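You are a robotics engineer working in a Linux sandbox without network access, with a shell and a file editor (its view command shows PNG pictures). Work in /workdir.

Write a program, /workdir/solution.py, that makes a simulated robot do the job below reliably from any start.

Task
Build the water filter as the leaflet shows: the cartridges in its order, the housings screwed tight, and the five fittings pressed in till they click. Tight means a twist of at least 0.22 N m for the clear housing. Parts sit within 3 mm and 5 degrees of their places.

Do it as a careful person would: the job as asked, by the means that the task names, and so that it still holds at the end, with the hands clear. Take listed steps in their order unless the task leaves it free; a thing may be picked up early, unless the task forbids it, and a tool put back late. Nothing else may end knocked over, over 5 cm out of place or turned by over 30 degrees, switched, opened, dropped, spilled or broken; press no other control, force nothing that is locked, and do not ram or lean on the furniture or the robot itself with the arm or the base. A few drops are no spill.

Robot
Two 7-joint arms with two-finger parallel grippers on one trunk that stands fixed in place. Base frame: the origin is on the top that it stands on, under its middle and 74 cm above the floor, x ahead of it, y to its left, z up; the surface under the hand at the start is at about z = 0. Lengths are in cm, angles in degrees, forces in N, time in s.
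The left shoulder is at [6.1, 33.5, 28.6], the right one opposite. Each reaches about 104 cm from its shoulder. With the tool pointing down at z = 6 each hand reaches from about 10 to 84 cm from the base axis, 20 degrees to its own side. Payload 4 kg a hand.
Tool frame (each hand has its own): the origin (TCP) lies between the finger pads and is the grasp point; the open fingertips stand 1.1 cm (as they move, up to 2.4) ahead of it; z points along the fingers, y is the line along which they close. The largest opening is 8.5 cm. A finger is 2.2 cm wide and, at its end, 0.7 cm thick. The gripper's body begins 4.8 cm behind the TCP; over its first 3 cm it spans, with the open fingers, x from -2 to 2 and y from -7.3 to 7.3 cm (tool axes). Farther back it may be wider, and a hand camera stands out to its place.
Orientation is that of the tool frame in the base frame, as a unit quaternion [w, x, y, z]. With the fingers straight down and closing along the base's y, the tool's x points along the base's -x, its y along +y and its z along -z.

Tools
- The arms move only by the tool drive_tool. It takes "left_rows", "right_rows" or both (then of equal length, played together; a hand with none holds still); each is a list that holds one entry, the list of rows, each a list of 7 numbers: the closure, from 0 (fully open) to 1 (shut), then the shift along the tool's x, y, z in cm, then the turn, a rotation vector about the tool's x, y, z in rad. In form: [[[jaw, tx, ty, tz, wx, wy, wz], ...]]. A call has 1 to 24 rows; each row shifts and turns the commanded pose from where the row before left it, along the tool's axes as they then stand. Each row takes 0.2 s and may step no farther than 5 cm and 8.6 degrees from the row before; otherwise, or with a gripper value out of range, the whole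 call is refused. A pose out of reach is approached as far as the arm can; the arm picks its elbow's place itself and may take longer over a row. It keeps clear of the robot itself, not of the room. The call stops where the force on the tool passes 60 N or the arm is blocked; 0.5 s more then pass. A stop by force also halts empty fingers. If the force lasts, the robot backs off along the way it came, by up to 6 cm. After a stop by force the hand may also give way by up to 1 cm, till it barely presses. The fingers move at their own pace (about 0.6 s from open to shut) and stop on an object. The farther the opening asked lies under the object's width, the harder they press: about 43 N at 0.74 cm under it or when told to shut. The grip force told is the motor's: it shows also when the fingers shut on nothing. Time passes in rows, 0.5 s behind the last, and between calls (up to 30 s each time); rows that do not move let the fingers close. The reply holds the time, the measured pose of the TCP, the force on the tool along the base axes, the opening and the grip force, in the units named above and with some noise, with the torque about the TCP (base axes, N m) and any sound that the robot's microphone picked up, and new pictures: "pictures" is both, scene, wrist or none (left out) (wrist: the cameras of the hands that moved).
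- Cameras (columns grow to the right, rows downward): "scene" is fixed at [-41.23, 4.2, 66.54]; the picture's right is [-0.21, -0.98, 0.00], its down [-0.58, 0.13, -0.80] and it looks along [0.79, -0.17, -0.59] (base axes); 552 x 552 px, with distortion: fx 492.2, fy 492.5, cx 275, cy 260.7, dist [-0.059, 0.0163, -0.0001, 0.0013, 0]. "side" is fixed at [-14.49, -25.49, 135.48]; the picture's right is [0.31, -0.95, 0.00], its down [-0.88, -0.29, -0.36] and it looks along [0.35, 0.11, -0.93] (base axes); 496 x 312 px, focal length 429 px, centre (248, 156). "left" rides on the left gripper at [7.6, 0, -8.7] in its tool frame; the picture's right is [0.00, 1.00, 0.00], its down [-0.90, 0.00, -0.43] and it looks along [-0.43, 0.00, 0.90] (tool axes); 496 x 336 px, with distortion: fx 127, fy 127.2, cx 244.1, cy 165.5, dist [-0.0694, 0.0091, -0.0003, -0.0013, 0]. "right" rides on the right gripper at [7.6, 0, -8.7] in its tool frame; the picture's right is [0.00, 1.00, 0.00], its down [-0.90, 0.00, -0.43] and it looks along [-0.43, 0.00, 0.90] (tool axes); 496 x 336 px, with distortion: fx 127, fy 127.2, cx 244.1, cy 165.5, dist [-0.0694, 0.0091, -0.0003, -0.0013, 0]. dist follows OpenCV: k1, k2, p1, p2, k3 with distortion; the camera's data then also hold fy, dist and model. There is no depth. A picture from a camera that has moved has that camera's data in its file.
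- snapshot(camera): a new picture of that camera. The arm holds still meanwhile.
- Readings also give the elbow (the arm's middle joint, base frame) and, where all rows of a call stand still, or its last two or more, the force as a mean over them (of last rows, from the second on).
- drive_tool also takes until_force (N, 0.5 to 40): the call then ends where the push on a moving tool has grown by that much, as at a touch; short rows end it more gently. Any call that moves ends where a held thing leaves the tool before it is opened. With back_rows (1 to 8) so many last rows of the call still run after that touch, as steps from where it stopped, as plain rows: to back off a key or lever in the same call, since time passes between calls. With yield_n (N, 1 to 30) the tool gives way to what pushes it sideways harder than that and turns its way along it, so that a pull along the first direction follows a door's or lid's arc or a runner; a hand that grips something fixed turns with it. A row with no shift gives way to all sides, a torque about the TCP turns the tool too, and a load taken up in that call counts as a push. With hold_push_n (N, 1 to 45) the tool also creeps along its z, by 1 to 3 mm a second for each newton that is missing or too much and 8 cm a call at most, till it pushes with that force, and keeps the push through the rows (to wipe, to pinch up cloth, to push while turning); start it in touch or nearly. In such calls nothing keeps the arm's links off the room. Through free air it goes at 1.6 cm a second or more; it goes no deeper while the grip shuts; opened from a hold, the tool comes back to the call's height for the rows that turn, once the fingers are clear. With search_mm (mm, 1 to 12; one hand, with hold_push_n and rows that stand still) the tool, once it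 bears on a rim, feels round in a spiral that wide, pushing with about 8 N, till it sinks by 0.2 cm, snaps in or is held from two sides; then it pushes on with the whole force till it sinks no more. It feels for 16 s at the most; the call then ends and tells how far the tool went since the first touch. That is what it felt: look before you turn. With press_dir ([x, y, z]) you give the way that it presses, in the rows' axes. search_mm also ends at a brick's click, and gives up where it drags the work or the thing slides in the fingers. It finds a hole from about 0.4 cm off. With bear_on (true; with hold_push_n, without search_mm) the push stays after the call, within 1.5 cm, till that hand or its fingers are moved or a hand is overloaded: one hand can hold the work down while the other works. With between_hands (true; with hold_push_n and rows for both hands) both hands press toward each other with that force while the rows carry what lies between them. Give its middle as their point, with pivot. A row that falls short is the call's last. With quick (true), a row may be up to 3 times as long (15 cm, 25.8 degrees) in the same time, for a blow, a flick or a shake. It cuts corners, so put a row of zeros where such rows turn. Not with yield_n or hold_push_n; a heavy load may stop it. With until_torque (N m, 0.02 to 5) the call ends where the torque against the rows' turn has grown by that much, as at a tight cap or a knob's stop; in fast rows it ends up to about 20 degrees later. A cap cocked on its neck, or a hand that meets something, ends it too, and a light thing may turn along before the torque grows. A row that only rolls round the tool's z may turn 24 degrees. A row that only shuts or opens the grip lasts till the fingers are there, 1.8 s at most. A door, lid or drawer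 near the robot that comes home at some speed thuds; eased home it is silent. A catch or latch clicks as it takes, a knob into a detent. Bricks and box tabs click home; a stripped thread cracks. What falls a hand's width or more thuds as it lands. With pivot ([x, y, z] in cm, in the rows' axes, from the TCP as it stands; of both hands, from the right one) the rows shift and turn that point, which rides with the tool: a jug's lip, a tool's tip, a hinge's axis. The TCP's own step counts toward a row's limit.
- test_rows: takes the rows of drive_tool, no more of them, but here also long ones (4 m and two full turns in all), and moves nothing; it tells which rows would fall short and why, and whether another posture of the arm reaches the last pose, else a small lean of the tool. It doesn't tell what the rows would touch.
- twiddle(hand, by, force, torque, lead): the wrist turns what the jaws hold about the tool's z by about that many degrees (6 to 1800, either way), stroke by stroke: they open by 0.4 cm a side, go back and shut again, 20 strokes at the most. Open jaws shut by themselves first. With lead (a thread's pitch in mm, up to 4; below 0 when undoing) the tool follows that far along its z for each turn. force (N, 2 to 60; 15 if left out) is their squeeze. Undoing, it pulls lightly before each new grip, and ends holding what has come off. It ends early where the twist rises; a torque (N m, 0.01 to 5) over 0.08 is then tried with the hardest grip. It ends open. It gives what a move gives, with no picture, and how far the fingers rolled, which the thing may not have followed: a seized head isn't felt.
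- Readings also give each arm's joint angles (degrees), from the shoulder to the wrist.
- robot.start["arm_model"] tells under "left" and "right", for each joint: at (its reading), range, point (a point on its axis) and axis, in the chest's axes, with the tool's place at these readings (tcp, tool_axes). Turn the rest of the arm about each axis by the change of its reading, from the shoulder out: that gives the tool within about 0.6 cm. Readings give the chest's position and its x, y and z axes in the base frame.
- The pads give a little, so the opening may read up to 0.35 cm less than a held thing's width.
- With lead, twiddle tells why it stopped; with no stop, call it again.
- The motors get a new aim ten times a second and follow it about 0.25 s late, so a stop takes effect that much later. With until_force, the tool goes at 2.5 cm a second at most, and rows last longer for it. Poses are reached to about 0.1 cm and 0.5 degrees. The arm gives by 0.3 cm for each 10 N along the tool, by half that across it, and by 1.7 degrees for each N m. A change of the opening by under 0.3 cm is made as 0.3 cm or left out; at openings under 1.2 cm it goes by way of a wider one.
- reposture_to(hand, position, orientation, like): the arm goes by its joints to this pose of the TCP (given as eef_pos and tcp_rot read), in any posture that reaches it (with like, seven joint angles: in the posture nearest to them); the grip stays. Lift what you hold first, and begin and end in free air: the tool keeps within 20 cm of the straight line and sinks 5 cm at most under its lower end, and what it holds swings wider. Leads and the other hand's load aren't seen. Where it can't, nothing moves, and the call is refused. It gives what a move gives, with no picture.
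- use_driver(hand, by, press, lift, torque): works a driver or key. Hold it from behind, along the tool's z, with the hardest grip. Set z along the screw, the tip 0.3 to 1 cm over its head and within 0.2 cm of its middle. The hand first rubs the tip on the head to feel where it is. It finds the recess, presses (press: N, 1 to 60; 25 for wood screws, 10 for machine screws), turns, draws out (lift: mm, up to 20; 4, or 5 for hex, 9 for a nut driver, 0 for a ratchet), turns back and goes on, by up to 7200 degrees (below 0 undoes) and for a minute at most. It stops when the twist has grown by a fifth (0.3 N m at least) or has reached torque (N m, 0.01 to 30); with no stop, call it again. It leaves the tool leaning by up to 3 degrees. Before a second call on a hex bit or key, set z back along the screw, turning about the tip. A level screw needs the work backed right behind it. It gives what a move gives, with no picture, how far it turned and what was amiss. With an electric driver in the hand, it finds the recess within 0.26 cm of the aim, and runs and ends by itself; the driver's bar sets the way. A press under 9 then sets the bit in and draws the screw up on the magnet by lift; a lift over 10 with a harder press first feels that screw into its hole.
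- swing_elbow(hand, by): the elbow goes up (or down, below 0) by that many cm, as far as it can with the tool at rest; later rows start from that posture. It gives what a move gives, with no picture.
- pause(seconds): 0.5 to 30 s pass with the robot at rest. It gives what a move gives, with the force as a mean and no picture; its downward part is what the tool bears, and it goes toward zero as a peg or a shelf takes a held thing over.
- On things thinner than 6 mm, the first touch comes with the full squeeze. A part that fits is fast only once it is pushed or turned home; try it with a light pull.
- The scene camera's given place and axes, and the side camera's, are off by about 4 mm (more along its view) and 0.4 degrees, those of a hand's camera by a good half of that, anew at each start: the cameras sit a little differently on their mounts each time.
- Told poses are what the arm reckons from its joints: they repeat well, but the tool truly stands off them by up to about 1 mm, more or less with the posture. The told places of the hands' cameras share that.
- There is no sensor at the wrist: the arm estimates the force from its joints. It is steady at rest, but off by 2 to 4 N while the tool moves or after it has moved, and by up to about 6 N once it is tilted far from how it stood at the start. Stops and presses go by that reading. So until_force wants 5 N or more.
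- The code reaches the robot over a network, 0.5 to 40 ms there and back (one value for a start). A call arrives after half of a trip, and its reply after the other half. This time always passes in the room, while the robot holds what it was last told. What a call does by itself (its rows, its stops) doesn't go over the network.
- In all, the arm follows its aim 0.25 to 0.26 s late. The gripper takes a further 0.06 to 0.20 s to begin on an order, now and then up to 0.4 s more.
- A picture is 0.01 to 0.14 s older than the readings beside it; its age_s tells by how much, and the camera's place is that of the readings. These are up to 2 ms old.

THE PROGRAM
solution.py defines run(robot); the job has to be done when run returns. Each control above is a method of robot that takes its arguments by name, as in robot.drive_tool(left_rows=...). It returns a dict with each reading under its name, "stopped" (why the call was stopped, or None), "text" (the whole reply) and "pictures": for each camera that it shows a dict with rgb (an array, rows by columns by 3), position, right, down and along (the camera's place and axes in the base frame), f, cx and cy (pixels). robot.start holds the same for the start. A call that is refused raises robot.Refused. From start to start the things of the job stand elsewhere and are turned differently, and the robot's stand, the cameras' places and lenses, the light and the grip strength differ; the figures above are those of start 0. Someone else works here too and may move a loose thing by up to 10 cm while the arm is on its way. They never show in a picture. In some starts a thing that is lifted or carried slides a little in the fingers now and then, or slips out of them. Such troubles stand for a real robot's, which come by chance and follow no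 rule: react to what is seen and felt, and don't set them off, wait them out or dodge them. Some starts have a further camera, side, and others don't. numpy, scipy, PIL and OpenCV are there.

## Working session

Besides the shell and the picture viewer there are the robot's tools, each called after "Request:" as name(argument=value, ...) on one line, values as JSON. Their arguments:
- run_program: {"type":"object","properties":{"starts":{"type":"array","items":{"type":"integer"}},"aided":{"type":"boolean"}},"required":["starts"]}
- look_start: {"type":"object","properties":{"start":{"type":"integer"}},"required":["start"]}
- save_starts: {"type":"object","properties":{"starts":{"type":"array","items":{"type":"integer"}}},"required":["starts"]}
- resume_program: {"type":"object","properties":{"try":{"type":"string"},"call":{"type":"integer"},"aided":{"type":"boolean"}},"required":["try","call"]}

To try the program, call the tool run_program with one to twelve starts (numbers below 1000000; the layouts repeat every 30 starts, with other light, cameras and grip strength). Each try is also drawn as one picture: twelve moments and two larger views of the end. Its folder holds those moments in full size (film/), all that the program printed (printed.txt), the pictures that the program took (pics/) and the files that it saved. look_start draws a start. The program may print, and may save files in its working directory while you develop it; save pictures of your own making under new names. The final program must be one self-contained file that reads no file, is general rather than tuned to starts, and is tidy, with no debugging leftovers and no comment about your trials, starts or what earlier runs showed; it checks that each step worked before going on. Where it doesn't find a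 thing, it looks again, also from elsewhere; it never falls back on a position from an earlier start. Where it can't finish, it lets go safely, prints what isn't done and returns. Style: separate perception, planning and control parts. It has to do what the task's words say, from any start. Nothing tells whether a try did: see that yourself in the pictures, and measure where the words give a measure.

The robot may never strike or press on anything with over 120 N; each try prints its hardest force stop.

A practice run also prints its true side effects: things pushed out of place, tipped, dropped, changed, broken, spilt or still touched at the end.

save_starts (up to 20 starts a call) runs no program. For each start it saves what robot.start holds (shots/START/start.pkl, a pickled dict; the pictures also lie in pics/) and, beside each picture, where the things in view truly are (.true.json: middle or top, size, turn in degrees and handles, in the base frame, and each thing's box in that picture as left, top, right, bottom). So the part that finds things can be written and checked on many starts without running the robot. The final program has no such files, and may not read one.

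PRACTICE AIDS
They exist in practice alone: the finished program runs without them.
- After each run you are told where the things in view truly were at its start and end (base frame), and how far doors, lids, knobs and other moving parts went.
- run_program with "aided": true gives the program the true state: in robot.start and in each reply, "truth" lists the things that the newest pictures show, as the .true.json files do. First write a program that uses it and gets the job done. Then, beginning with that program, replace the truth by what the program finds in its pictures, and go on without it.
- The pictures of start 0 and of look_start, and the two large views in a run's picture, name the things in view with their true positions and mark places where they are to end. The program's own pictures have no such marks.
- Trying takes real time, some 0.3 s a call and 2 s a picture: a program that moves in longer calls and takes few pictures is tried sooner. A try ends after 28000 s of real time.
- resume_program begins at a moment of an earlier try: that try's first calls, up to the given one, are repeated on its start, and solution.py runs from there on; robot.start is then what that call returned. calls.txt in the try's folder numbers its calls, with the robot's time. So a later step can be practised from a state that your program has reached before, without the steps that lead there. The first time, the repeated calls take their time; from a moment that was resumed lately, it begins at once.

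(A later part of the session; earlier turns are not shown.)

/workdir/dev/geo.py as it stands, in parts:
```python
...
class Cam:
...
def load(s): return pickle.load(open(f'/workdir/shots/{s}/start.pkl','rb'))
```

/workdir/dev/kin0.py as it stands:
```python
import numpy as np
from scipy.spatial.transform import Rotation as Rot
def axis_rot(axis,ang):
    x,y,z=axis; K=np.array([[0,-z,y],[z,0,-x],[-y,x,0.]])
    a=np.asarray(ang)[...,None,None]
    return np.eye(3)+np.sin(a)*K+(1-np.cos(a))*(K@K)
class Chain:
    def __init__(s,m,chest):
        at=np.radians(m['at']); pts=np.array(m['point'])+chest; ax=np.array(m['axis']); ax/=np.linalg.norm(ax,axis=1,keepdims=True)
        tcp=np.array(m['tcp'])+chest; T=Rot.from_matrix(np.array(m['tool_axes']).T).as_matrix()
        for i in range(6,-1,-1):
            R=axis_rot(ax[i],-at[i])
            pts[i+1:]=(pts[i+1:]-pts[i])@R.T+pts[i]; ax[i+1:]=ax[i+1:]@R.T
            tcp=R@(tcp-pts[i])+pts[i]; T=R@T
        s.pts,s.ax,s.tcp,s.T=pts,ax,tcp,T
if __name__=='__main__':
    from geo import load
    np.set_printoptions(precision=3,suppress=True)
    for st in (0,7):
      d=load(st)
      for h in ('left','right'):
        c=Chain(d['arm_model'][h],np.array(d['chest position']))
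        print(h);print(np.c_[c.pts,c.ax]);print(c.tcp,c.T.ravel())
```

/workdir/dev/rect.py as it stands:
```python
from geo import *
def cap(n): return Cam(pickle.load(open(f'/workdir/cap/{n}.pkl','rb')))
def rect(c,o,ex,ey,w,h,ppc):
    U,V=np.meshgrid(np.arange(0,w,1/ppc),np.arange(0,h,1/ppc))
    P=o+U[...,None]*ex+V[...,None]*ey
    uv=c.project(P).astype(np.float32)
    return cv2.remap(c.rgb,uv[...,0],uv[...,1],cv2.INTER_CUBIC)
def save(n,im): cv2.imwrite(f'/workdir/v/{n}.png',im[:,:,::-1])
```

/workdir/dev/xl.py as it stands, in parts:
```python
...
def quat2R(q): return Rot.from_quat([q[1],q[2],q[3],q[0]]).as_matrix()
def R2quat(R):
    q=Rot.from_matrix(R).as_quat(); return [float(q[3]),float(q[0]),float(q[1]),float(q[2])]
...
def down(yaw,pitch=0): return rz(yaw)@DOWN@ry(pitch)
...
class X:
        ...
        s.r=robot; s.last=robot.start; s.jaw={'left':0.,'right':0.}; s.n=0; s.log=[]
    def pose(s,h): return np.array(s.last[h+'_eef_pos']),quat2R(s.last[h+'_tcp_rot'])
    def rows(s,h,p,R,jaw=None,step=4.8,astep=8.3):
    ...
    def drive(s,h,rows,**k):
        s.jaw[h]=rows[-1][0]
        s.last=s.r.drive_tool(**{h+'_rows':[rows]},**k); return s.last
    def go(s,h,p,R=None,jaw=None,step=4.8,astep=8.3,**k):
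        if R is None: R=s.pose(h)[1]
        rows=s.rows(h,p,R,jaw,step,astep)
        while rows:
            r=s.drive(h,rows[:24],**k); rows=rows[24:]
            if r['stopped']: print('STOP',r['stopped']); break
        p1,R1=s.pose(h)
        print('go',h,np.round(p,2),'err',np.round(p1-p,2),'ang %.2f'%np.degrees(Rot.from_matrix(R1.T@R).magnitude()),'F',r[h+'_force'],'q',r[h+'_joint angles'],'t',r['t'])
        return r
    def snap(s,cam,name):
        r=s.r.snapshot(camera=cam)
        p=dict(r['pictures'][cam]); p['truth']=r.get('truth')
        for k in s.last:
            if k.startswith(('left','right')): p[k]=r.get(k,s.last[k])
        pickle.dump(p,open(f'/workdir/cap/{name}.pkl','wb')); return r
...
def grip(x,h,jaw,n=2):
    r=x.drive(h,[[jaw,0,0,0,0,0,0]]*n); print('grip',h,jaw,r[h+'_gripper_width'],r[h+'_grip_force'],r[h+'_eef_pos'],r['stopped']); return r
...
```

```bash
cd /workdir/dev; cat > kin1.py <<'EOF'
import numpy as np
from scipy.spatial.transform import Rotation as Rot
from kin0 import axis_rot, Chain
Z=np.array([0,0,1.]); Y=np.array([0,1.,0])
def unit(v): return v/np.maximum(np.linalg.norm(v,axis=-1,keepdims=True),1e-9)
def wrap(a): return (a+np.pi)%(2*np.pi)-np.pi
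def zyz(M):
    return np.stack([np.arctan2(M[...,1,2],M[...,0,2]),np.arccos(np.clip(M[...,2,2],-1,1)),np.arctan2(M[...,2,1],-M[...,2,0])],-1)
class Arm(Chain):
    def __init__(s,m,chest):
        super().__init__(m,chest)
        s.lim=np.radians(m['range']); s.sign=np.sign(s.ax.sum(1))
        s.S=s.pts[1]; s.l1=s.pts[3,2]-s.pts[1,2]; s.l2=s.pts[5,2]-s.pts[3,2]; s.l3=s.tcp[2]-s.pts[5,2]
    def frames(s,q):
        R=np.broadcast_to(np.eye(3),q.shape[:-1]+(3,3)); t=np.zeros(q.shape[:-1]+(3,)); out=[]
        for i in range(7):
            Rn=R@axis_rot(s.ax[i],q[...,i]); t=t+(R-Rn)@s.pts[i]; R=Rn; out.append((R,t))
        return out
    def fk(s,q):
        R,t=s.frames(q)[-1]; return R@s.tcp+t,R@s.T
    def polish(s,q,p,R,n=3):
        for _ in range(n):
            fr=s.frames(q); Rt,tt=fr[-1]; pe=Rt@s.tcp+tt; E=R@np.swapaxes(Rt@s.T,-1,-2)
            e=np.concatenate([(p-pe)/30,0.5*np.stack([E[...,2,1]-E[...,1,2],E[...,0,2]-E[...,2,0],E[...,1,0]-E[...,0,1]],-1)],-1)
            J=np.stack([np.concatenate([np.cross(Ri@s.ax[i],pe-Ri@s.pts[i]-ti)/30,Ri@s.ax[i]],-1) for i,(Ri,ti) in enumerate(fr)],-1)
            Jt=np.swapaxes(J,-1,-2)
            q=q+(Jt@np.linalg.solve(J@Jt+1e-4*np.eye(6),e[...,None]))[...,0]
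        return q
    def ik(s,p,R,sw,flip_sh=False,flip_wr=False):
        W=p-s.l3*R[...,2]; d=W-s.S; L=np.linalg.norm(d,axis=-1); u=unit(d)
        c4=np.clip((L*L-s.l1**2-s.l2**2)/(2*s.l1*s.l2),-1,1); q4=np.arccos(c4)
        up=unit(Z-u*u[...,2:3]); side=np.cross(up,u)
        sw=np.asarray(sw)[...,None]; e=np.cos(sw)*up+np.sin(sw)*side
        al=np.arctan2(s.l2*np.sin(q4),s.l1+s.l2*c4)[...,None]
        z=np.cos(al)*u+np.sin(al)*e; y=np.cross(e,u); R3=np.stack([np.cross(y,z),y,z],-1)
        a=zyz(R3); b=zyz(np.swapaxes(R3@axis_rot(Y,q4),-1,-2)@R@s.T.T)
        if flip_sh: a=a*[1,-1,1]+[np.pi,0,np.pi]
        if flip_wr: b=b*[1,-1,1]+[np.pi,0,np.pi]
        q=np.concatenate([a,np.broadcast_to(q4,a.shape[:-1])[...,None],b],-1)*s.sign
        return wrap(s.polish(q,p,R))
    def swivel(s,q):
        fr=s.frames(q); E=fr[3][0]@s.pts[3]+fr[3][1]; W=fr[5][0]@s.pts[5]+fr[5][1]
        u=unit(W-s.S); up=unit(Z-u*u[...,2:3]); side=np.cross(up,u)
        return np.arctan2(((E-s.S)*side).sum(-1),((E-s.S)*up).sum(-1))
if __name__=='__main__':
    from geo import load
    from xl import *
    np.set_printoptions(precision=2,suppress=True)
    d=load(0)
    for h in ('left','right'):
        a=Arm(d['arm_model'][h],np.array(d['chest position']))
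        q=np.radians(d[h+'_joint angles']); p,R=a.fk(q); sw=a.swivel(q)
        print(p,d[h+'_eef_pos'],np.degrees(sw),np.degrees(a.ik(p,R,sw)),d[h+'_joint angles'])
    for q in ([-8.5, 69.7, -116.7, 92.7, 66.1, 114.1, 175.4],[-30.4, 46.2, -71.4, 85.9, 43.9, 79.7, 136.5],[-31.3, 59.0, -74.7, 94.4, 59.0, 74.6, 170.7],[-29.1, 66.7, -67.4, 98.5, 68.2, 65.9, 165.1],[-32.0, 52.3, -87.2, 81.4, 52.4, 93.0, 175.6],[-15.6, 50.8, -94.2, 93.0, 50.7, 91.6, 100.6],[-29.8, 65.3, -105.6, 81.5, 66.6, 107.7, 166.1],[-31.8, 82.7, -93.5, 97.5, 82.3, 92.5, 158.9],[-30.6, 68.4, -103.7, 85.9, 68.7, 104.2, 164.4],[-48.6, 61.8, -87.0, 110.6, 64.0, 77.5, 66.9],[-30.5, 62.1, -86.0, 145.0, 75.6, 65.0, 114.8]):
        q=np.radians(q); print(a.fk(q)[0],np.degrees(a.swivel(q)))
EOF
python3 kin1.py
cd ..; cat > solution.py <<'EOF'
import sys,os,time
def run(robot):
    sys.path.insert(0,'/workdir/dev')
    from xl import X,down,np,grip,jaw_for,CAM,rz,R2quat,Rot
    from kin1 import Arm
    np.set_printoptions(precision=2,suppress=True,linewidth=200)
    x=X(robot); d=robot.start
    A={h:Arm(d['arm_model'][h],np.array(d['chest position'])) for h in ('left','right')}
    def rep(h,p,R,sw,**k):
        q=A[h].ik(np.array(p,float),R,np.radians(sw),**k); t=time.time(); t0=x.last['t']
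        q0=np.array(x.last[h+'_joint angles'])
        try: r=robot.reposture_to(hand=h,position=[float(v) for v in p],orientation=R2quat(R),like=[float(v) for v in np.degrees(q)])
        except robot.Refused as e:
            print('refused',np.degrees(q),e); return
        x.last=r; p1,R1=x.pose(h)
        print('rep',h,'dq %.0f'%np.abs(np.degrees(q)-q0).max(),'qerr',np.array(r[h+'_joint angles'])-np.degrees(q),p1-p,'%.2f'%np.degrees(Rot.from_matrix(R1.T@R).magnitude()),'sim %.1f real %.1f'%(r['t']-t0,time.time()-t),r['stopped'],set(r)-set(d))
    def sw(h): print('swivel',np.degrees(A[h].swivel(np.radians(x.last[h+'_joint angles']))))
    rep('left',[35,25,28],down(0),0)
    rep('left',[35,23,28],down(0),0)
    rep('left',[35,23,28],down(0),30)
    x.go('left',[35,23,18]); sw('left')
    x.drive('left',[[0]*7]*10); sw('left')
    rep('left',[35,23,28],down(0),-30)
    x.go('left',[35,23,18]); sw('left')
    x.drive('left',[[0]*7]*10); sw('left')
    rep('left',[35,23,28],down(170),0)
    rep('left',[35,23,28],down(-120),0)
    rep('left',[35,23,28],down(-120),0,flip_wr=True)
    rep('left',[35,23,28],down(0),0)
    rep('right',[35,-20,30],down(0),0)
    rep('left',[35,18,20],down(0),0)
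    VR=np.array([[0,0,1],[1,0,0],[0,1,0.]]).T@Rot.from_euler('y',20,degrees=True).as_matrix()
    rep('right',np.array([35,-6,31])-VR@CAM,VR,-20)
    for yaw in (0,90,180):
        rep('left',[35,18,20],down(yaw),0); x.snap('right',f'hand{yaw}')
    rep('left',[35,18,20],down(90),0); grip(x,'left',1.0); x.snap('right','hand90c')
    grip(x,'left',0.5); x.snap('right','hand90h')
EOF
```

```text
[45.06  8.78 26.02] [45.11, 8.81, 26.06] 13.647820508855618 [ 13.13  25.61 -28.04  85.67  12.3   71.9  137.27] [13.9, 25.4, -26.8, 85.7, 11.7, 71.8, 137.8]
[ 44.84 -30.61  32.17] [44.88, -30.63, 32.18] -45.69729430156274 [-47.63  34.17 -86.16  89.6   34.1   88.14 141.06] [-47.6, 33.7, -85.5, 89.6, 33.6, 87.8, 141.6]
[ 42.14 -11.97  26.03] -98.86137030955284
[ 53.38 -27.24  21.97] -49.548857489298406
[ 53.39 -27.38  12.03] -59.37857507412435
[ 53.36 -27.26   2.55] -58.82002079136617
[ 53.4  -27.29  26.05] -65.03440343675673
[ 42.06 -12.01  25.96] -66.27509032936834
[ 53.41 -27.41  25.88] -88.48432033520938
[ 53.36 -27.25   5.61] -88.4849591924169
[ 53.44 -27.35  22.01] -88.26419415964898
[ 45.39 -34.64  12.06] -68.18286182729427
[ 26.69 -25.73   5.3 ] -67.65146671362807
```

Request:
run_program(starts=[3])

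```text
start 3: the program ran to its end; ended at 104 s after 26 calls; force stops 0; side effects: none; picture: runs/006_start3/film.png
truly, at the start (base frame, cm): red seal middle [41.0, 28.9, 1.9], turned -87.0 degrees; core tube middle [23.4, 27.3, 5.6], turned -93.0 degrees; white cartridge middle [16.5, 25.6, 3.6], turned -83.0 degrees; grey collar middle [33.4, -50.9, 0.6], turned 11.0 degrees; red seal middle [41.4, 19.9, 1.9], turned -87.0 degrees; core tube middle [28.6, 27.0, 5.6], turned -93.0 degrees; black cartridge middle [36.1, 43.8, 3.6], turned -148.0 degrees; grey collar middle [15.3, -12.8, 0.6], turned -171.0 degrees; red seal middle [41.8, 10.9, 1.9], turned -87.0 degrees; core tube middle [33.8, 26.8, 5.6], turned -93.0 degrees; orange cartridge middle [57.4, 32.9, 3.6], turned 106.0 degrees; grey collar middle [21.3, -37.1, 0.6], turned -139.0 degrees; clear housing middle [3.2, -19.8, 2.9], turned 7.0 degrees; clear housing middle [35.6, -38.2, 2.9], turned -86.0 degrees; clear housing middle [28.4, -26.2, 2.9], turned -179.0 degrees; pressure gauge middle [11.8, 2.3, 1.8], turned -138.0 degrees
truly, at the end (base frame, cm): red seal middle [41.0, 28.9, 1.9], turned -87.0 degrees; core tube middle [23.4, 27.3, 5.6], turned -93.0 degrees; white cartridge middle [16.5, 25.6, 3.6], turned -83.0 degrees; grey collar middle [33.4, -50.9, 0.6], turned 11.0 degrees; red seal middle [41.4, 19.9, 1.9], turned -87.0 degrees; core tube middle [28.6, 27.0, 5.6], turned -93.0 degrees; black cartridge middle [36.1, 43.8, 3.6], turned -148.0 degrees; grey collar middle [15.3, -12.8, 0.6], turned -171.0 degrees; red seal middle [41.8, 10.9, 1.9], turned -87.0 degrees; core tube middle [33.8, 26.8, 5.6], turned -93.0 degrees; orange cartridge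 middle [57.4, 32.9, 3.6], turned 106.0 degrees; grey collar middle [21.3, -37.1, 0.6], turned -139.0 degrees; clear housing middle [3.2, -19.8, 2.9], turned 7.0 degrees; clear housing middle [35.6, -38.2, 2.9], turned -86.0 degrees; clear housing middle [28.4, -26.2, 2.9], turned -179.0 degrees; pressure gauge middle [11.8, 2.3, 1.8], turned -138.0 degrees
rep left dq 324 qerr [-0.92  0.24 -0.99 -0.26  0.11  0.21 -0.47] [ 0.03  0.02 -0.05] 0.47 sim 17.1 real 15.0 None set()
rep left dq 4 qerr [-2.59  0.35 -2.76 -0.33  0.22  0.38 -0.17] [ 0.05  0.03 -0.01] 0.34 sim 1.0 real 1.3 None set()
rep left dq 88 qerr [ 0.16 -0.49  0.82 -0.15 -0.73 -0.16  1.14] [ 0.01 -0.01 -0.06] 0.43 sim 4.7 real 4.7 None set()
go left [35 23 18] err [-0.03  0.05  0.08] ang 0.40 F [-0.3, 0.7, 1.7] q [-36.7, 27.9, -75.2, 120.4, 32.9, 56.7, 123.9] t 23.9
swivel 31.8920961660219
swivel 31.913914598333413
rep left dq 295 qerr [-1.28  2.67  1.33 -0.18 -2.26  1.64  3.39] [-0.03 -0.02  0.01] 0.43 sim 15.4 real 15.2 None set()
go left [35 23 18] err [ 0.06 -0.02 -0.09] ang 0.56 F [-1.6, -0.9, 1.1] q [81.9, 31.2, 89.4, 123.6, -35.9, 61.3, -153.6] t 42.9
swivel -40.06540490818584
swivel -40.01276866645933
rep left dq 145 qerr [ 3.41 -0.25  3.64  0.17 -0.28 -0.03  0.33] [-0.02 -0.04 -0.02] 0.26 sim 8.0 real 8.0 None set()
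rep left dq 70 qerr [ 4.31 -0.15  4.55  0.17 -0.27 -0.03  0.33] [ 0.    0.01 -0.06] 0.11 sim 4.2 real 4.7 None set()
rep left dq 180 qerr [ 79.04  17.35 101.11   1.69 -19.88  -5.16  28.47] [ 0.02 -0.06 -0.02] 0.30 sim 14.8 real 13.3 None set()
refused [ 19.29   2.05   0.56 109.83  -0.02  68.12 161.27] it found no way there; nothing moved
rep right dq 31 qerr [-2.2   0.03 -2.51 -0.11  0.32  0.18 -0.21] [-0.06 -0.03  0.01] 0.32 sim 2.1 real 1.8 None set()
rep left dq 160 qerr [-1.57 -0.07 -1.63  0.08  0.27 -0.22  0.01] [ 0.    0.02 -0.05] 0.34 sim 9.8 real 8.5 None set()
refused [   1.08   67.56  -19.5   129.19  -97.36   94.35 -161.89] it found no way there; nothing moved
rep left dq 2 qerr [-1.57 -0.07 -1.73  0.18  0.27 -0.22  0.01] [ 0.    0.04 -0.04] 0.34 sim 0.7 real 0.7 None set()
rep left dq 90 qerr [ 1.63 -0.06  1.77 -0.12 -0.33  0.28  0.31] [-0.02 -0.01  0.02] 0.11 sim 5.3 real 4.6 None set()
rep left dq 90 qerr [ 0.82 -0.06  1.07  0.08 -0.32 -0.12  0.41] [ 0.01  0.05 -0.03] 0.20 sim 5.3 real 4.9 None set()
rep left dq 90 qerr [-1.07 -0.06 -1.23  0.08  0.37 -0.12 -0.69] [ 0.03 -0.02  0.01] 0.23 sim 5.3 real 5.0 None set()
grip left 1.0 0.0 32.6 [35.03, 17.98, 20.01] None
grip left 0.5 4.28 0.1 [35.03, 17.98, 20.01] None
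```

```bash
cd /workdir/dev; cat > t_null.py <<'EOF'
import re,numpy as np
from kin1 import *
from geo import load
np.set_printoptions(precision=1,suppress=True,linewidth=200)
d=load(0); A={h:Arm(d['arm_model'][h],np.array(d['chest position'])) for h in ('left','right')}
for f in ('004_start0','005_start0'):
  last={h:np.radians(d[h+'_joint angles']) for h in A}
  for l in open(f'../runs/{f}/printed.txt'):
    m=re.match(r'go (\w+) .* q \[(.*)\] t',l)
    if not m: continue
    h=m[1]; q1=np.radians(eval('['+m[2]+']')); q0=last[h]; last[h]=q1
    if f[2]=='5' and h=='left': continue
    a=A[h]; p0,R0=a.fk(q0); p1,R1=a.fk(q1); rv=Rot.from_matrix(R0.T@R1).as_rotvec()
    q=q0.copy()
    for t in np.linspace(0,1,31)[1:]:
        q=a.polish(q,p0+(p1-p0)*t,R0@Rot.from_rotvec(rv*t).as_matrix(),2)
    print(h[0],'sw0 %.0f sw1 %.0f minnorm %.0f'%tuple(np.degrees([a.swivel(q0),a.swivel(q1),a.swivel(q)])),np.degrees(q1),np.degrees(q-q1))
EOF
python3 t_null.py | head -50
```

```text
r sw0 -46 sw1 -53 minnorm -53 [-64.9  38.9 -88.2  86.6  38.9  91.4 158.5] [ 0.   0.2 -0.3 -0.   0.3  0.2 -0.3]
l sw0 14 sw1 -2 minnorm 8 [72.3 20.9  7.2 97.7 25.8 75.4 57.1] [-17.4   1.2 -24.1  -0.7   7.1   4.2  -7.7]
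l sw0 -2 sw1 -2 minnorm -2 [ 52.9   6.2  14.  118.2  33.7  59.1  74.5] [ 2.3 -0.   2.5  0.1 -0.3 -0.2  0.3]
l sw0 -2 sw1 -7 minnorm -6 [51.5 23.9 15.8 94.3 26.6 63.2 82.5] [-1.5 -0.1 -2.1 -0.1  0.9  0.4 -0.8]
l sw0 -7 sw1 -8 minnorm -9 [46.9 41.3 13.2 62.8 22.1 74.9 89.4] [ 0.5  0.   1.   0.  -0.7 -0.2  0.4]
l sw0 -8 sw1 -10 minnorm -9 [52.6 45.8 14.6 69.9 21.6 66.8 80.8] [-0.6 -0.1 -1.2 -0.   0.9  0.2 -0.6]
l sw0 -10 sw1 -8 minnorm -8 [ 57.3  30.2  16.  100.7  27.3  54.5  71.5] [ 0.7  0.1  1.1  0.  -0.6 -0.2  0.6]
l sw0 -8 sw1 -5 minnorm -5 [ 64.4  14.7  19.5 126.8  35.5  46.3  60.2] [-0.8 -0.  -1.  -0.   0.3  0.2 -0.3]
l sw0 -5 sw1 -3 minnorm -3 [ 45.4  16.5  12.1 126.8  11.6  36.6  89.2] [ 0.4  0.   0.5  0.  -0.2 -0.   0.2]
l sw0 -3 sw1 -5 minnorm -5 [ 44.5  30.8  10.9 100.9   5.8  48.1  92.7] [-0.7 -0.  -1.1 -0.   0.7  0.1 -0.7]
l sw0 -5 sw1 -5 minnorm -6 [42.6 46.3  8.7 69.7  4.3 63.6 93.3] [ 0.6  0.   1.2  0.  -1.  -0.   0.7]
l sw0 -5 sw1 -0 minnorm -0 [ 48.8  12.9   3.3 101.1  -0.5  65.3  87. ] [ 0.4 -0.   0.5  0.  -0.1  0.   0.1]
l sw0 -0 sw1 1 minnorm 1 [ 67.1  29.5   0.3 112.1  -0.3  38.5  65.5] [-0.4  0.  -0.6 -0.   0.4 -0.  -0.4]
l sw0 1 sw1 0 minnorm 1 [63.9 35.7  1.4 99.1 -1.4 45.5 70.3] [-0.7  0.  -1.1 -0.   0.9 -0.  -0.8]
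l sw0 0 sw1 0 minnorm 0 [60.8 42.4  1.  84.9 -1.  52.9 72.6] [ 0.3 -0.   0.6  0.  -0.5  0.   0.4]
l sw0 0 sw1 1 minnorm 0 [58.7 49.9  0.9 68.6 -0.6 61.5 73.9] [ 0.3 -0.   0.6  0.  -0.5  0.   0.3]
l sw0 1 sw1 1 minnorm 1 [56.8 60.2  0.8 46.3 -0.6 73.5 75.5] [ 0.1 -0.   0.4  0.  -0.4  0.   0.2]
l sw0 1 sw1 0 minnorm 1 [ 47.3  13.4   2.  100.2  -0.4  66.   87.1] [-1.4  0.  -1.7 -0.   0.4 -0.  -0.5]
r sw0 -46 sw1 -50 minnorm -50 [-30.4  46.2 -71.4  85.9  43.9  79.7 136.5] [-0.1  0.3 -0.6 -0.   0.4  0.3 -0.3]
r sw0 -50 sw1 -59 minnorm -59 [-31.3  59.  -74.7  94.4  59.   74.6 170.7] [ 0.  -0.1  0.1  0.  -0.1 -0.1  0.1]
r sw0 -59 sw1 -59 minnorm -59 [-29.1  66.7 -67.4  98.5  68.2  65.9 165.1] [-0.  0. -0. -0.  0.  0. -0.]
r sw0 -59 sw1 -65 minnorm -60 [-32.   52.3 -87.2  81.4  52.4  93.  175.6] [ 0.2 -3.1  4.8  0.  -3.7 -3.1  2.7]
r sw0 -65 sw1 -99 minnorm -68 [  -8.5   69.7 -116.7   92.7   66.1  114.1  175.4] [ -6.7 -17.6  21.2  -0.2 -14.5 -21.   14.1]
r sw0 -99 sw1 -66 minnorm -76 [-15.6  50.8 -94.2  93.   50.7  91.6 100.6] [ 1.3  6.1 -7.2  0.   5.3  6.5 -5.2]
r sw0 -66 sw1 -88 minnorm -86 [ -29.8   65.3 -105.6   81.5   66.6  107.7  166.1] [-0.4 -1.2  1.8 -0.  -1.3 -1.5  0.8]
r sw0 -88 sw1 -88 minnorm -89 [-31.8  82.7 -93.5  97.5  82.3  92.5 158.9] [ 0.   0.1 -0.1  0.   0.1  0.1 -0. ]
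r sw0 -88 sw1 -88 minnorm -89 [-31.9  84.9 -90.8  98.3  84.8  90.  158.5] [ 0.   0.5 -0.6  0.   0.4  0.6 -0.1]
r sw0 -88 sw1 -88 minnorm -88 [ -30.6   68.4 -103.7   85.9   68.7  104.2  164.4] [-0.1 -0.3  0.4 -0.  -0.3 -0.4  0.2]
r sw0 -88 sw1 -81 minnorm -80 [ -48.4   62.  -104.1  102.    59.7   96.7  120.9] [-0.  -0.1  0.1 -0.  -0.1 -0.2  0.1]
r sw0 -81 sw1 -68 minnorm -68 [-48.6  61.8 -87.  110.6  64.   77.5  66.9] [-0.  0. -0. -0.  0.  0. -0.]
r sw0 -68 sw1 -67 minnorm -67 [-45.2  70.1 -76.6 115.1  76.8  70.2  59.7] [-0.  0. -0. -0.  0.  0. -0.]
r sw0 -67 sw1 -68 minnorm -68 [-50.8  51.  -97.9  97.3  50.4  91.6  75.1] [ 0.   0.1 -0.1  0.   0.   0.1 -0. ]
r sw0 -68 sw1 -100 minnorm -96 [  -8.6   70.  -117.4   93.4   66.2  114.2  175.4] [-1.3 -2.2  2.7 -0.  -1.6 -2.9  1.6]
r sw0 -100 sw1 -67 minnorm -77 [-15.9  50.9 -94.8  93.3  50.9  91.4 100.3] [ 1.5  6.2 -7.2  0.   5.4  6.6 -5.3]
r sw0 -67 sw1 -61 minnorm -61 [-52.   46.8 -93.5  97.3  46.7  87.4  79.4] [ 0.  0. -0.  0.  0.  0. -0.]
r sw0 -61 sw1 -60 minnorm -60 [-45.2  62.4 -74.1 114.4  69.3  65.6  64.5] [-0.   0.1 -0.1 -0.   0.   0.1 -0. ]
r sw0 -60 sw1 -59 minnorm -60 [-44.   64.7 -70.5 115.2  73.2  63.1  62.2] [-0.1  0.3 -0.4 -0.   0.2  0.4 -0.1]
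r sw0 -59 sw1 -61 minnorm -60 [-51.2  49.  -90.3 102.   49.7  82.4  76.7] [-0.  -0.2  0.3 -0.  -0.2 -0.2  0.2]
r sw0 -61 sw1 -54 minnorm -54 [ -34.6   38.7 -115.5  129.8   36.    73.3   80.6] [-0.  -0.   0.  -0.  -0.  -0.   0.1]
r sw0 -54 sw1 -69 minnorm -69 [ -16.4   54.2 -102.4  142.3   57.9   68.8  101.7] [-0.  -0.1  0.1 -0.  -0.  -0.1  0.1]
r sw0 -69 sw1 -54 minnorm -68 [-13.3  46.7 -86.5 145.1  63.8  54.  103.1] [ 1.1  9.8 -8.3  0.   2.  11.7 -7.3]
r sw0 -54 sw1 -61 minnorm -61 [ -35.1   41.6 -123.3  124.4   33.9   82.8  124. ] [ 0.2  0.2 -0.1  0.   0.1  0.2 -0.3]
r sw0 -61 sw1 -99 minnorm -85 [  -8.3   70.  -116.9   93.    66.2  114.3  175.3] [ -4.1  -8.2  10.   -0.1  -6.4 -10.6   6.3]
r sw0 -99 sw1 -66 minnorm -77 [-15.5  50.7 -94.4  93.1  50.7  91.6 100.4] [ 1.4  6.2 -7.3  0.   5.4  6.6 -5.3]
r sw0 -66 sw1 -74 minnorm -74 [ -26.1   48.9 -126.8  124.6   37.5   90.2  112.2] [ 0.1  0.1 -0.1  0.   0.   0.1 -0.2]
r sw0 -74 sw1 -56 minnorm -70 [-12.   48.9 -86.3 145.   64.8  55.4 101.8] [ 1.1 10.2 -8.7  0.   1.7 12.2 -7.2]
r sw0 -56 sw1 -59 minnorm -56 [-10.7  51.9 -86.2 145.2  67.5  57.4  98.8] [ 0.  -2.1  1.9  0.  -0.5 -2.6  1.5]
r sw0 -59 sw1 -62 minnorm -63 [ -30.4   43.9 -118.3  130.2   38.8   77.7  118.6] [ 0.6  0.6 -0.3  0.   0.3  0.6 -0.8]
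r sw0 -62 sw1 -60 minnorm -59 [ -52.4   42.9 -114.5  128.    39.3   76.8   99.5] [-0.4 -0.5  0.3 -0.  -0.3 -0.5  0.7]
r sw0 -60 sw1 -74 minnorm -74 [ -36.3   59.  -103.7  140.2   59.8   74.9  122. ] [-0.  -0.1  0.1 -0.  -0.  -0.1  0.1]
```

```bash
cd /workdir; cat > solution.py <<'EOF'
import sys,os,time
def run(robot):
    sys.path.insert(0,'/workdir/dev')
    from xl import X,down,np,grip,jaw_for,CAM,rz,R2quat,Rot
    x=X(robot); d=robot.start
    print(time.time())
    if d['left_eef_pos'][1]<37:
        x.go('left',[35,18,20],down(0))
        VR=down(60,-50)
        x.go('right',[36,-20,30],down(30,-25))
        x.go('right',np.array([35,-4,30])-VR@CAM,VR)
        for yaw in (0,-90,-180):
            x.go('left',[35,18,20],down(yaw/2)); x.go('left',[35,18,20],down(yaw)); x.snap('right',f'hand{-yaw}')
            if yaw==-90:
                grip(x,'left',1.0); x.snap('right','hand90c')
                grip(x,'left',0.5); x.snap('right','hand90h'); grip(x,'left',0.)
    else:
        for i in range(6): x.drive('left',[[0]*7]*20)
    print(time.time())
EOF
```

```text
(no output)
```

Request:
run_program(starts=[3,2,4])

```text
start 3: the program ran to its end; ended at 20 s after 17 calls; force stops 0; side effects: none; picture: runs/007_start3/film.png
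truly, at the start (base frame, cm): red seal middle [41.0, 28.9, 1.9], turned -87.0 degrees; core tube middle [23.4, 27.3, 5.6], turned -93.0 degrees; white cartridge middle [16.5, 25.6, 3.6], turned -83.0 degrees; grey collar middle [33.4, -50.9, 0.6], turned 11.0 degrees; red seal middle [41.4, 19.9, 1.9], turned -87.0 degrees; core tube middle [28.6, 27.0, 5.6], turned -93.0 degrees; black cartridge middle [36.1, 43.8, 3.6], turned -148.0 degrees; grey collar middle [15.3, -12.8, 0.6], turned -171.0 degrees; red seal middle [41.8, 10.9, 1.9], turned -87.0 degrees; core tube middle [33.8, 26.8, 5.6], turned -93.0 degrees; orange cartridge middle [57.4, 32.9, 3.6], turned 106.0 degrees; grey collar middle [21.3, -37.1, 0.6], turned -139.0 degrees; clear housing middle [3.2, -19.8, 2.9], turned 7.0 degrees; clear housing middle [35.6, -38.2, 2.9], turned -86.0 degrees; clear housing middle [28.4, -26.2, 2.9], turned -179.0 degrees; pressure gauge middle [11.8, 2.3, 1.8], turned -138.0 degrees
truly, at the end (base frame, cm): red seal middle [41.0, 28.9, 1.9], turned -87.0 degrees; core tube middle [23.4, 27.3, 5.6], turned -93.0 degrees; white cartridge middle [16.5, 25.6, 3.6], turned -83.0 degrees; grey collar middle [33.4, -50.9, 0.6], turned 11.0 degrees; red seal middle [41.4, 19.9, 1.9], turned -87.0 degrees; core tube middle [28.6, 27.0, 5.6], turned -93.0 degrees; black cartridge middle [36.1, 43.8, 3.6], turned -148.0 degrees; grey collar middle [15.3, -12.8, 0.6], turned -171.0 degrees; red seal middle [41.8, 10.9, 1.9], turned -87.0 degrees; core tube middle [33.8, 26.8, 5.6], turned -93.0 degrees; orange cartridge middle [57.4, 32.9, 3.6], turned 106.0 degrees; grey collar middle [21.3, -37.1, 0.6], turned -139.0 degrees; clear housing middle [3.2, -19.8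, 2.9], turned 7.0 degrees; clear housing middle [35.6, -38.2, 2.9], turned -86.0 degrees; clear housing middle [28.4, -26.2, 2.9], turned -179.0 degrees; pressure gauge middle [11.8, 2.3, 1.8], turned -138.0 degrees
1798635526.6921034
go left [35 18 20] err [-0.04  0.   -0.01] ang 0.26 F [0.0, -0.1, 0.0] q [86.7, 22.5, 78.3, 118.6, -25.7, 59.1, -175.6] t 2.2
go right [ 36 -20  30] err [-0.02 -0.02  0.05] ang 0.40 F [-0.5, 1.5, 0.7] q [-64.8, 37.1, -125.2, 123.5, 48.6, 63.4, 132.8] t 5.4
go right [40.77  6.   30.23] err [-0.    0.07 -0.03] ang 0.57 F [-0.9, -0.6, 1.7] q [-21.3, 28.6, -82.2, 120.7, 84.3, 18.1, 118.1] t 7.2
go left [35 18 20] err [-0.01  0.    0.  ] ang 0.00 F [0.2, 0.6, 1.0] q [86.9, 23.4, 79.6, 118.5, -26.9, 60.0, -174.0] t 8.0
go left [35 18 20] err [-0.03  0.    0.01] ang 0.00 F [0.2, -0.3, 0.7] q [87.5, 24.3, 81.0, 118.5, -27.8, 60.5, -172.7] t 8.7
go left [35 18 20] err [ 0.   -0.04 -0.03] ang 0.27 F [-0.5, -1.2, -0.8] q [82.5, 19.0, 70.7, 118.3, -21.5, 57.3, -135.7] t 10.6
go left [35 18 20] err [ 0.05 -0.01  0.  ] ang 0.51 F [0.7, -0.2, -0.3] q [74.9, 14.1, 57.7, 118.5, -14.5, 54.2, -99.3] t 12.3
grip left 1.0 0.0 36.2 [35.02, 18.02, 19.97] None
grip left 0.5 4.24 0.1 [35.02, 18.02, 19.97] None
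grip left 0.0 8.52 0.0 [35.02, 18.02, 19.97] None
go left [35 18 20] err [-0.08  0.03  0.05] ang 0.23 F [-0.7, 0.1, -1.2] q [74.5, 14.4, 57.6, 118.2, -14.7, 54.9, -99.0] t 17.4
go left [35 18 20] err [0.07 0.01 0.01] ang 0.69 F [0.3, -0.8, 0.5] q [58.6, 11.7, 38.1, 117.5, -9.6, 54.0, -15.5] t 20.2
1798635551.7256153

start 2: the program ran to its end; ended at 27 s after 6 calls; force stops 0; side effects: none; picture: runs/007_start2/film.png
truly, at the start (base frame, cm): red seal middle [36.3, 41.8, 1.9], turned -90.0 degrees; core tube middle [17.4, 47.4, 5.6], turned -98.0 degrees; white cartridge middle [9.5, 41.8, 3.6], turned 107.0 degrees; grey collar middle [14.9, -11.0, 0.6], turned 119.0 degrees; red seal middle [36.4, 32.8, 1.9], turned -90.0 degrees; core tube middle [22.5, 46.7, 5.6], turned -98.0 degrees; black cartridge middle [5.9, 19.9, 3.6], turned -108.0 degrees; grey collar middle [45.8, -5.6, 0.6], turned 17.0 degrees; red seal middle [36.5, 23.9, 1.9], turned -90.0 degrees; core tube middle [27.7, 46.0, 5.6], turned -98.0 degrees; orange cartridge middle [42.2, 49.7, 3.6], turned 72.0 degrees; grey collar middle [-0.7, 11.5, 0.6], turned 30.0 degrees; clear housing middle [4.2, -16.5, 2.9], turned -149.0 degrees; clear housing middle [44.3, -19.8, 2.9], turned -71.0 degrees; clear housing middle [17.1, -32.2, 2.9], turned 98.0 degrees; pressure gauge middle [45.2, 11.6, 1.8], turned -123.0 degrees
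truly, at the end (base frame, cm): red seal middle [36.3, 41.8, 1.9], turned -90.0 degrees; core tube middle [17.4, 47.4, 5.6], turned -98.0 degrees; white cartridge middle [9.5, 41.8, 3.6], turned 107.0 degrees; grey collar middle [14.9, -11.0, 0.6], turned 119.0 degrees; red seal middle [36.4, 32.8, 1.9], turned -90.0 degrees; core tube middle [22.5, 46.7, 5.6], turned -98.0 degrees; black cartridge middle [5.9, 19.9, 3.6], turned -108.0 degrees; grey collar middle [45.8, -5.6, 0.6], turned 17.0 degrees; red seal middle [36.5, 23.9, 1.9], turned -90.0 degrees; core tube middle [27.7, 46.0, 5.6], turned -98.0 degrees; orange cartridge middle [42.2, 49.7, 3.6], turned 72.0 degrees; grey collar middle [-0.7, 11.5, 0.6], turned 30.0 degrees; clear housing middle [4.2, -16.5, 2.9], turned -149.0 degrees; clear housing middle [44.3, -19.8, 2.9], turned -71.0 degrees; clear housing middle [17.1, -32.2, 2.9], turned 98.0 degrees; pressure gauge middle [45.2, 11.6, 1.8], turned -123.0 degrees
1798635526.6206906
1798635555.0469944

start 4: the program ran to its end; ended at 27 s after 6 calls; force stops 0; side effects: none; picture: runs/007_start4/film.png
truly, at the start (base frame, cm): red seal middle [45.9, 38.8, 1.9], turned -89.0 degrees; core tube middle [16.2, 39.7, 5.6], turned -111.0 degrees; white cartridge middle [37.2, 49.6, 3.6], turned -56.0 degrees; grey collar middle [18.5, -14.8, 0.6], turned -60.0 degrees; red seal middle [46.1, 29.8, 1.9], turned -89.0 degrees; core tube middle [21.0, 37.8, 5.6], turned -111.0 degrees; black cartridge middle [15.7, 23.9, 3.6], turned -37.0 degrees; grey collar middle [10.8, 13.7, 0.6], turned -149.0 degrees; red seal middle [46.3, 20.8, 1.9], turned -89.0 degrees; core tube middle [25.9, 36.0, 5.6], turned -111.0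 degrees; orange cartridge middle [10.5, 48.4, 3.6], turned -165.0 degrees; grey collar middle [16.4, 11.5, 0.6], turned 15.0 degrees; clear housing middle [7.5, -17.5, 2.9], turned -158.0 degrees; clear housing middle [29.9, -32.0, 2.9], turned 151.0 degrees; clear housing middle [28.3, -18.2, 2.9], turned -161.0 degrees; pressure gauge middle [9.8, -2.1, 1.8], turned 59.0 degrees
truly, at the end (base frame, cm): red seal middle [45.9, 38.8, 1.9], turned -89.0 degrees; core tube middle [16.2, 39.7, 5.6], turned -111.0 degrees; white cartridge middle [37.2, 49.6, 3.6], turned -56.0 degrees; grey collar middle [18.5, -14.8, 0.6], turned -60.0 degrees; red seal middle [46.1, 29.8, 1.9], turned -89.0 degrees; core tube middle [21.0, 37.8, 5.6], turned -111.0 degrees; black cartridge middle [15.7, 23.9, 3.6], turned -37.0 degrees; grey collar middle [10.8, 13.7, 0.6], turned -149.0 degrees; red seal middle [46.3, 20.8, 1.9], turned -89.0 degrees; core tube middle [25.9, 36.0, 5.6], turned -111.0 degrees; orange cartridge middle [10.5, 48.4, 3.6], turned -165.0 degrees; grey collar middle [16.4, 11.5, 0.6], turned 15.0 degrees; clear housing middle [7.5, -17.5, 2.9], turned -158.0 degrees; clear housing middle [29.9, -32.0, 2.9], turned 151.0 degrees; clear housing middle [28.3, -18.2, 2.9], turned -161.0 degrees; pressure gauge middle [9.8, -2.1, 1.8], turned 59.0 degrees
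1798635527.4138362
1798635554.9271975
```

```bash
cd /workdir/dev; python3 -c "
from rect import *
from xl import *
ims=[]
for n,pl in (('hand0','yz'),('hand90','xz'),('hand180','yz'),('hand90c','xz')):
  pass
ims=[]
for n in ('hand0','hand90','hand90c','hand180'):
  d=pickle.load(open(f'../cap/{n}.pkl','rb')); c=Cam(d)
  p=np.array(d['left_eef_pos']); R=quat2R(d['left_tcp_rot'])
  ax=R[:,0] if n in('hand0','hand180') else R[:,1]
  o=p-ax*13-R[:,2]*26
  im=np.ascontiguousarray(rect(c,o,ax,R[:,2],26,30,18))
  for k in range(0,27,1):
    cv2.line(im,(k*18,0),(k*18,8 if (k-13)%5 else 540),(255,255,0),1)
  for k in range(0,31,1):
    cv2.line(im,(0,k*18),(8 if (k-26)%5 else 468,k*18),(255,255,0),1)
  ims.append(im); print(R.T@(c.pos-p))
save('hand',np.hstack(ims))
"

```

```text
[-2.000e-02 -2.191e+01 -1.003e+01]
[-21.8999333    0.09715606 -10.0397999 ]
[-21.91559106   0.13187037 -10.10050389]
[-0.23740989 22.00891724 -9.85301469]
```

View /workdir/v/hand.png

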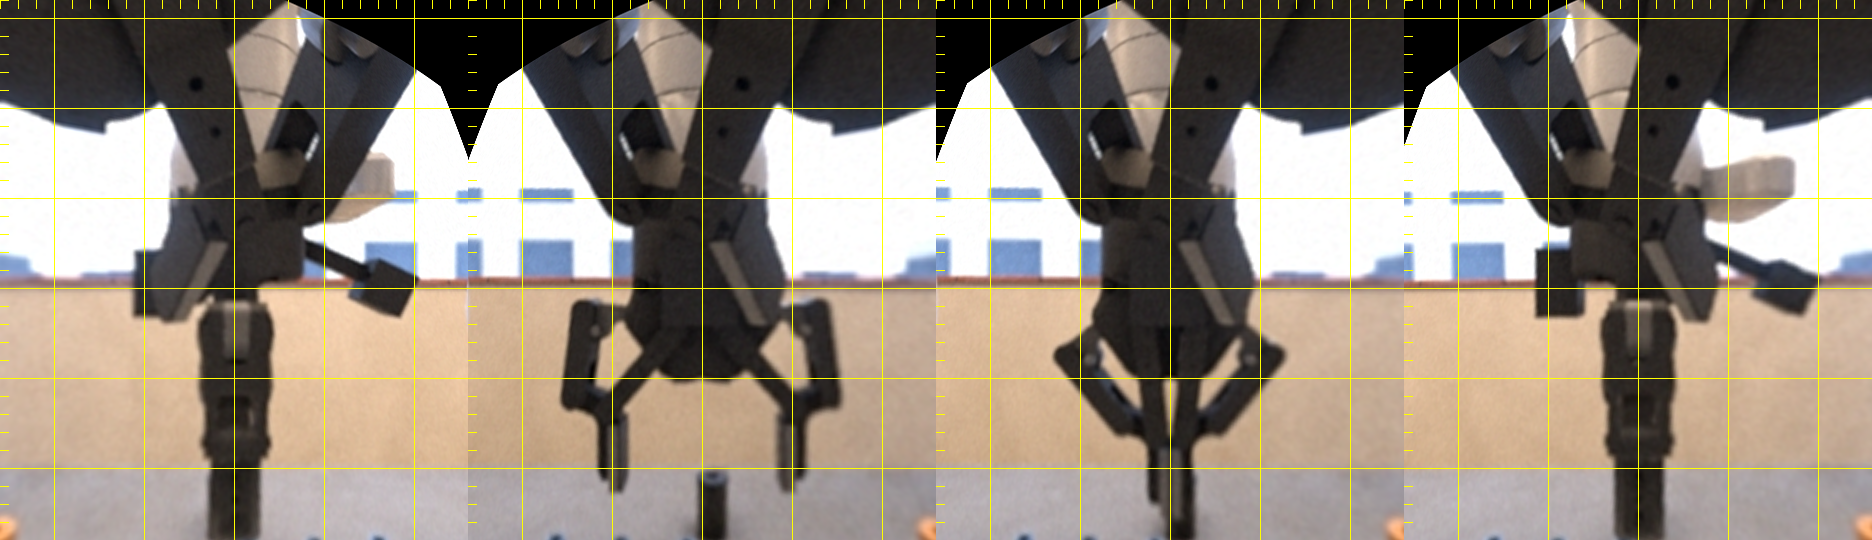

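```bash
cd /workdir/dev
python3 -c "
from rect import *
ims=[]
for s in (1,4,5,8,11,14,17,21,23,25,27,29):
  d=load(s); h='right' if s not in (8,17) else 'left'
  im=d['pictures'][h]['rgb'][:260].copy(); cv2.putText(im,str(s),(5,250),0,1,(255,255,0),2)
  ims.append(cv2.resize(im,None,fx=1.3,fy=1.3,interpolation=cv2.INTER_CUBIC))
save('hs',np.vstack([np.hstack(ims[3*i:3*i+3]) for i in range(4)]))
import glob,collections
S=collections.defaultdict(set)
for f in glob.glob('../shots/*/pics/*.true.json'):
  for t in json.load(open(f))['things']: S[t['name']].add((tuple(t['size']),tuple(t['foot_top_z']),t['tilt']))
for k in S: print(k,S[k])
"

```

```text
red seal {((6.0, 6.0, 0.5), (1.6, 2.1), 0)}
core tube {((1.4, 1.3, 8.8), (1.2, 10.0), 0)}
white cartridge {((3.9, 3.8, 7.2), (0.0, 7.2), 0)}
grey collar {((3.1, 3.1, 1.2), (0.0, 1.2), 0)}
black cartridge {((3.9, 3.8, 7.2), (0.0, 7.2), 0)}
orange cartridge {((3.9, 3.8, 7.2), (0.0, 7.2), 0)}
clear housing {((5.8, 5.8, 11.0), (0.0, 11.0), 0), ((5.8, 5.8, 11.0), (-1.2, 7.0), 90), ((5.8, 5.8, 11.0), (-0.7, 6.5), 90), ((5.8, 5.8, 11.0), (0.0, 5.8), 90), ((5.8, 5.8, 11.0), (-0.2, 6.0), 90)}
pressure gauge {((3.6, 3.6, 3.6), (0.0, 3.6), 0), ((3.6, 3.6, 3.6), (-1.8, 4.4), 57), ((3.6, 3.6, 3.6), (-1.4, 4.0), 58)}
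blue hose connector {((2.2, 2.2, 4.8), (-0.2, 2.4), 91)}
```

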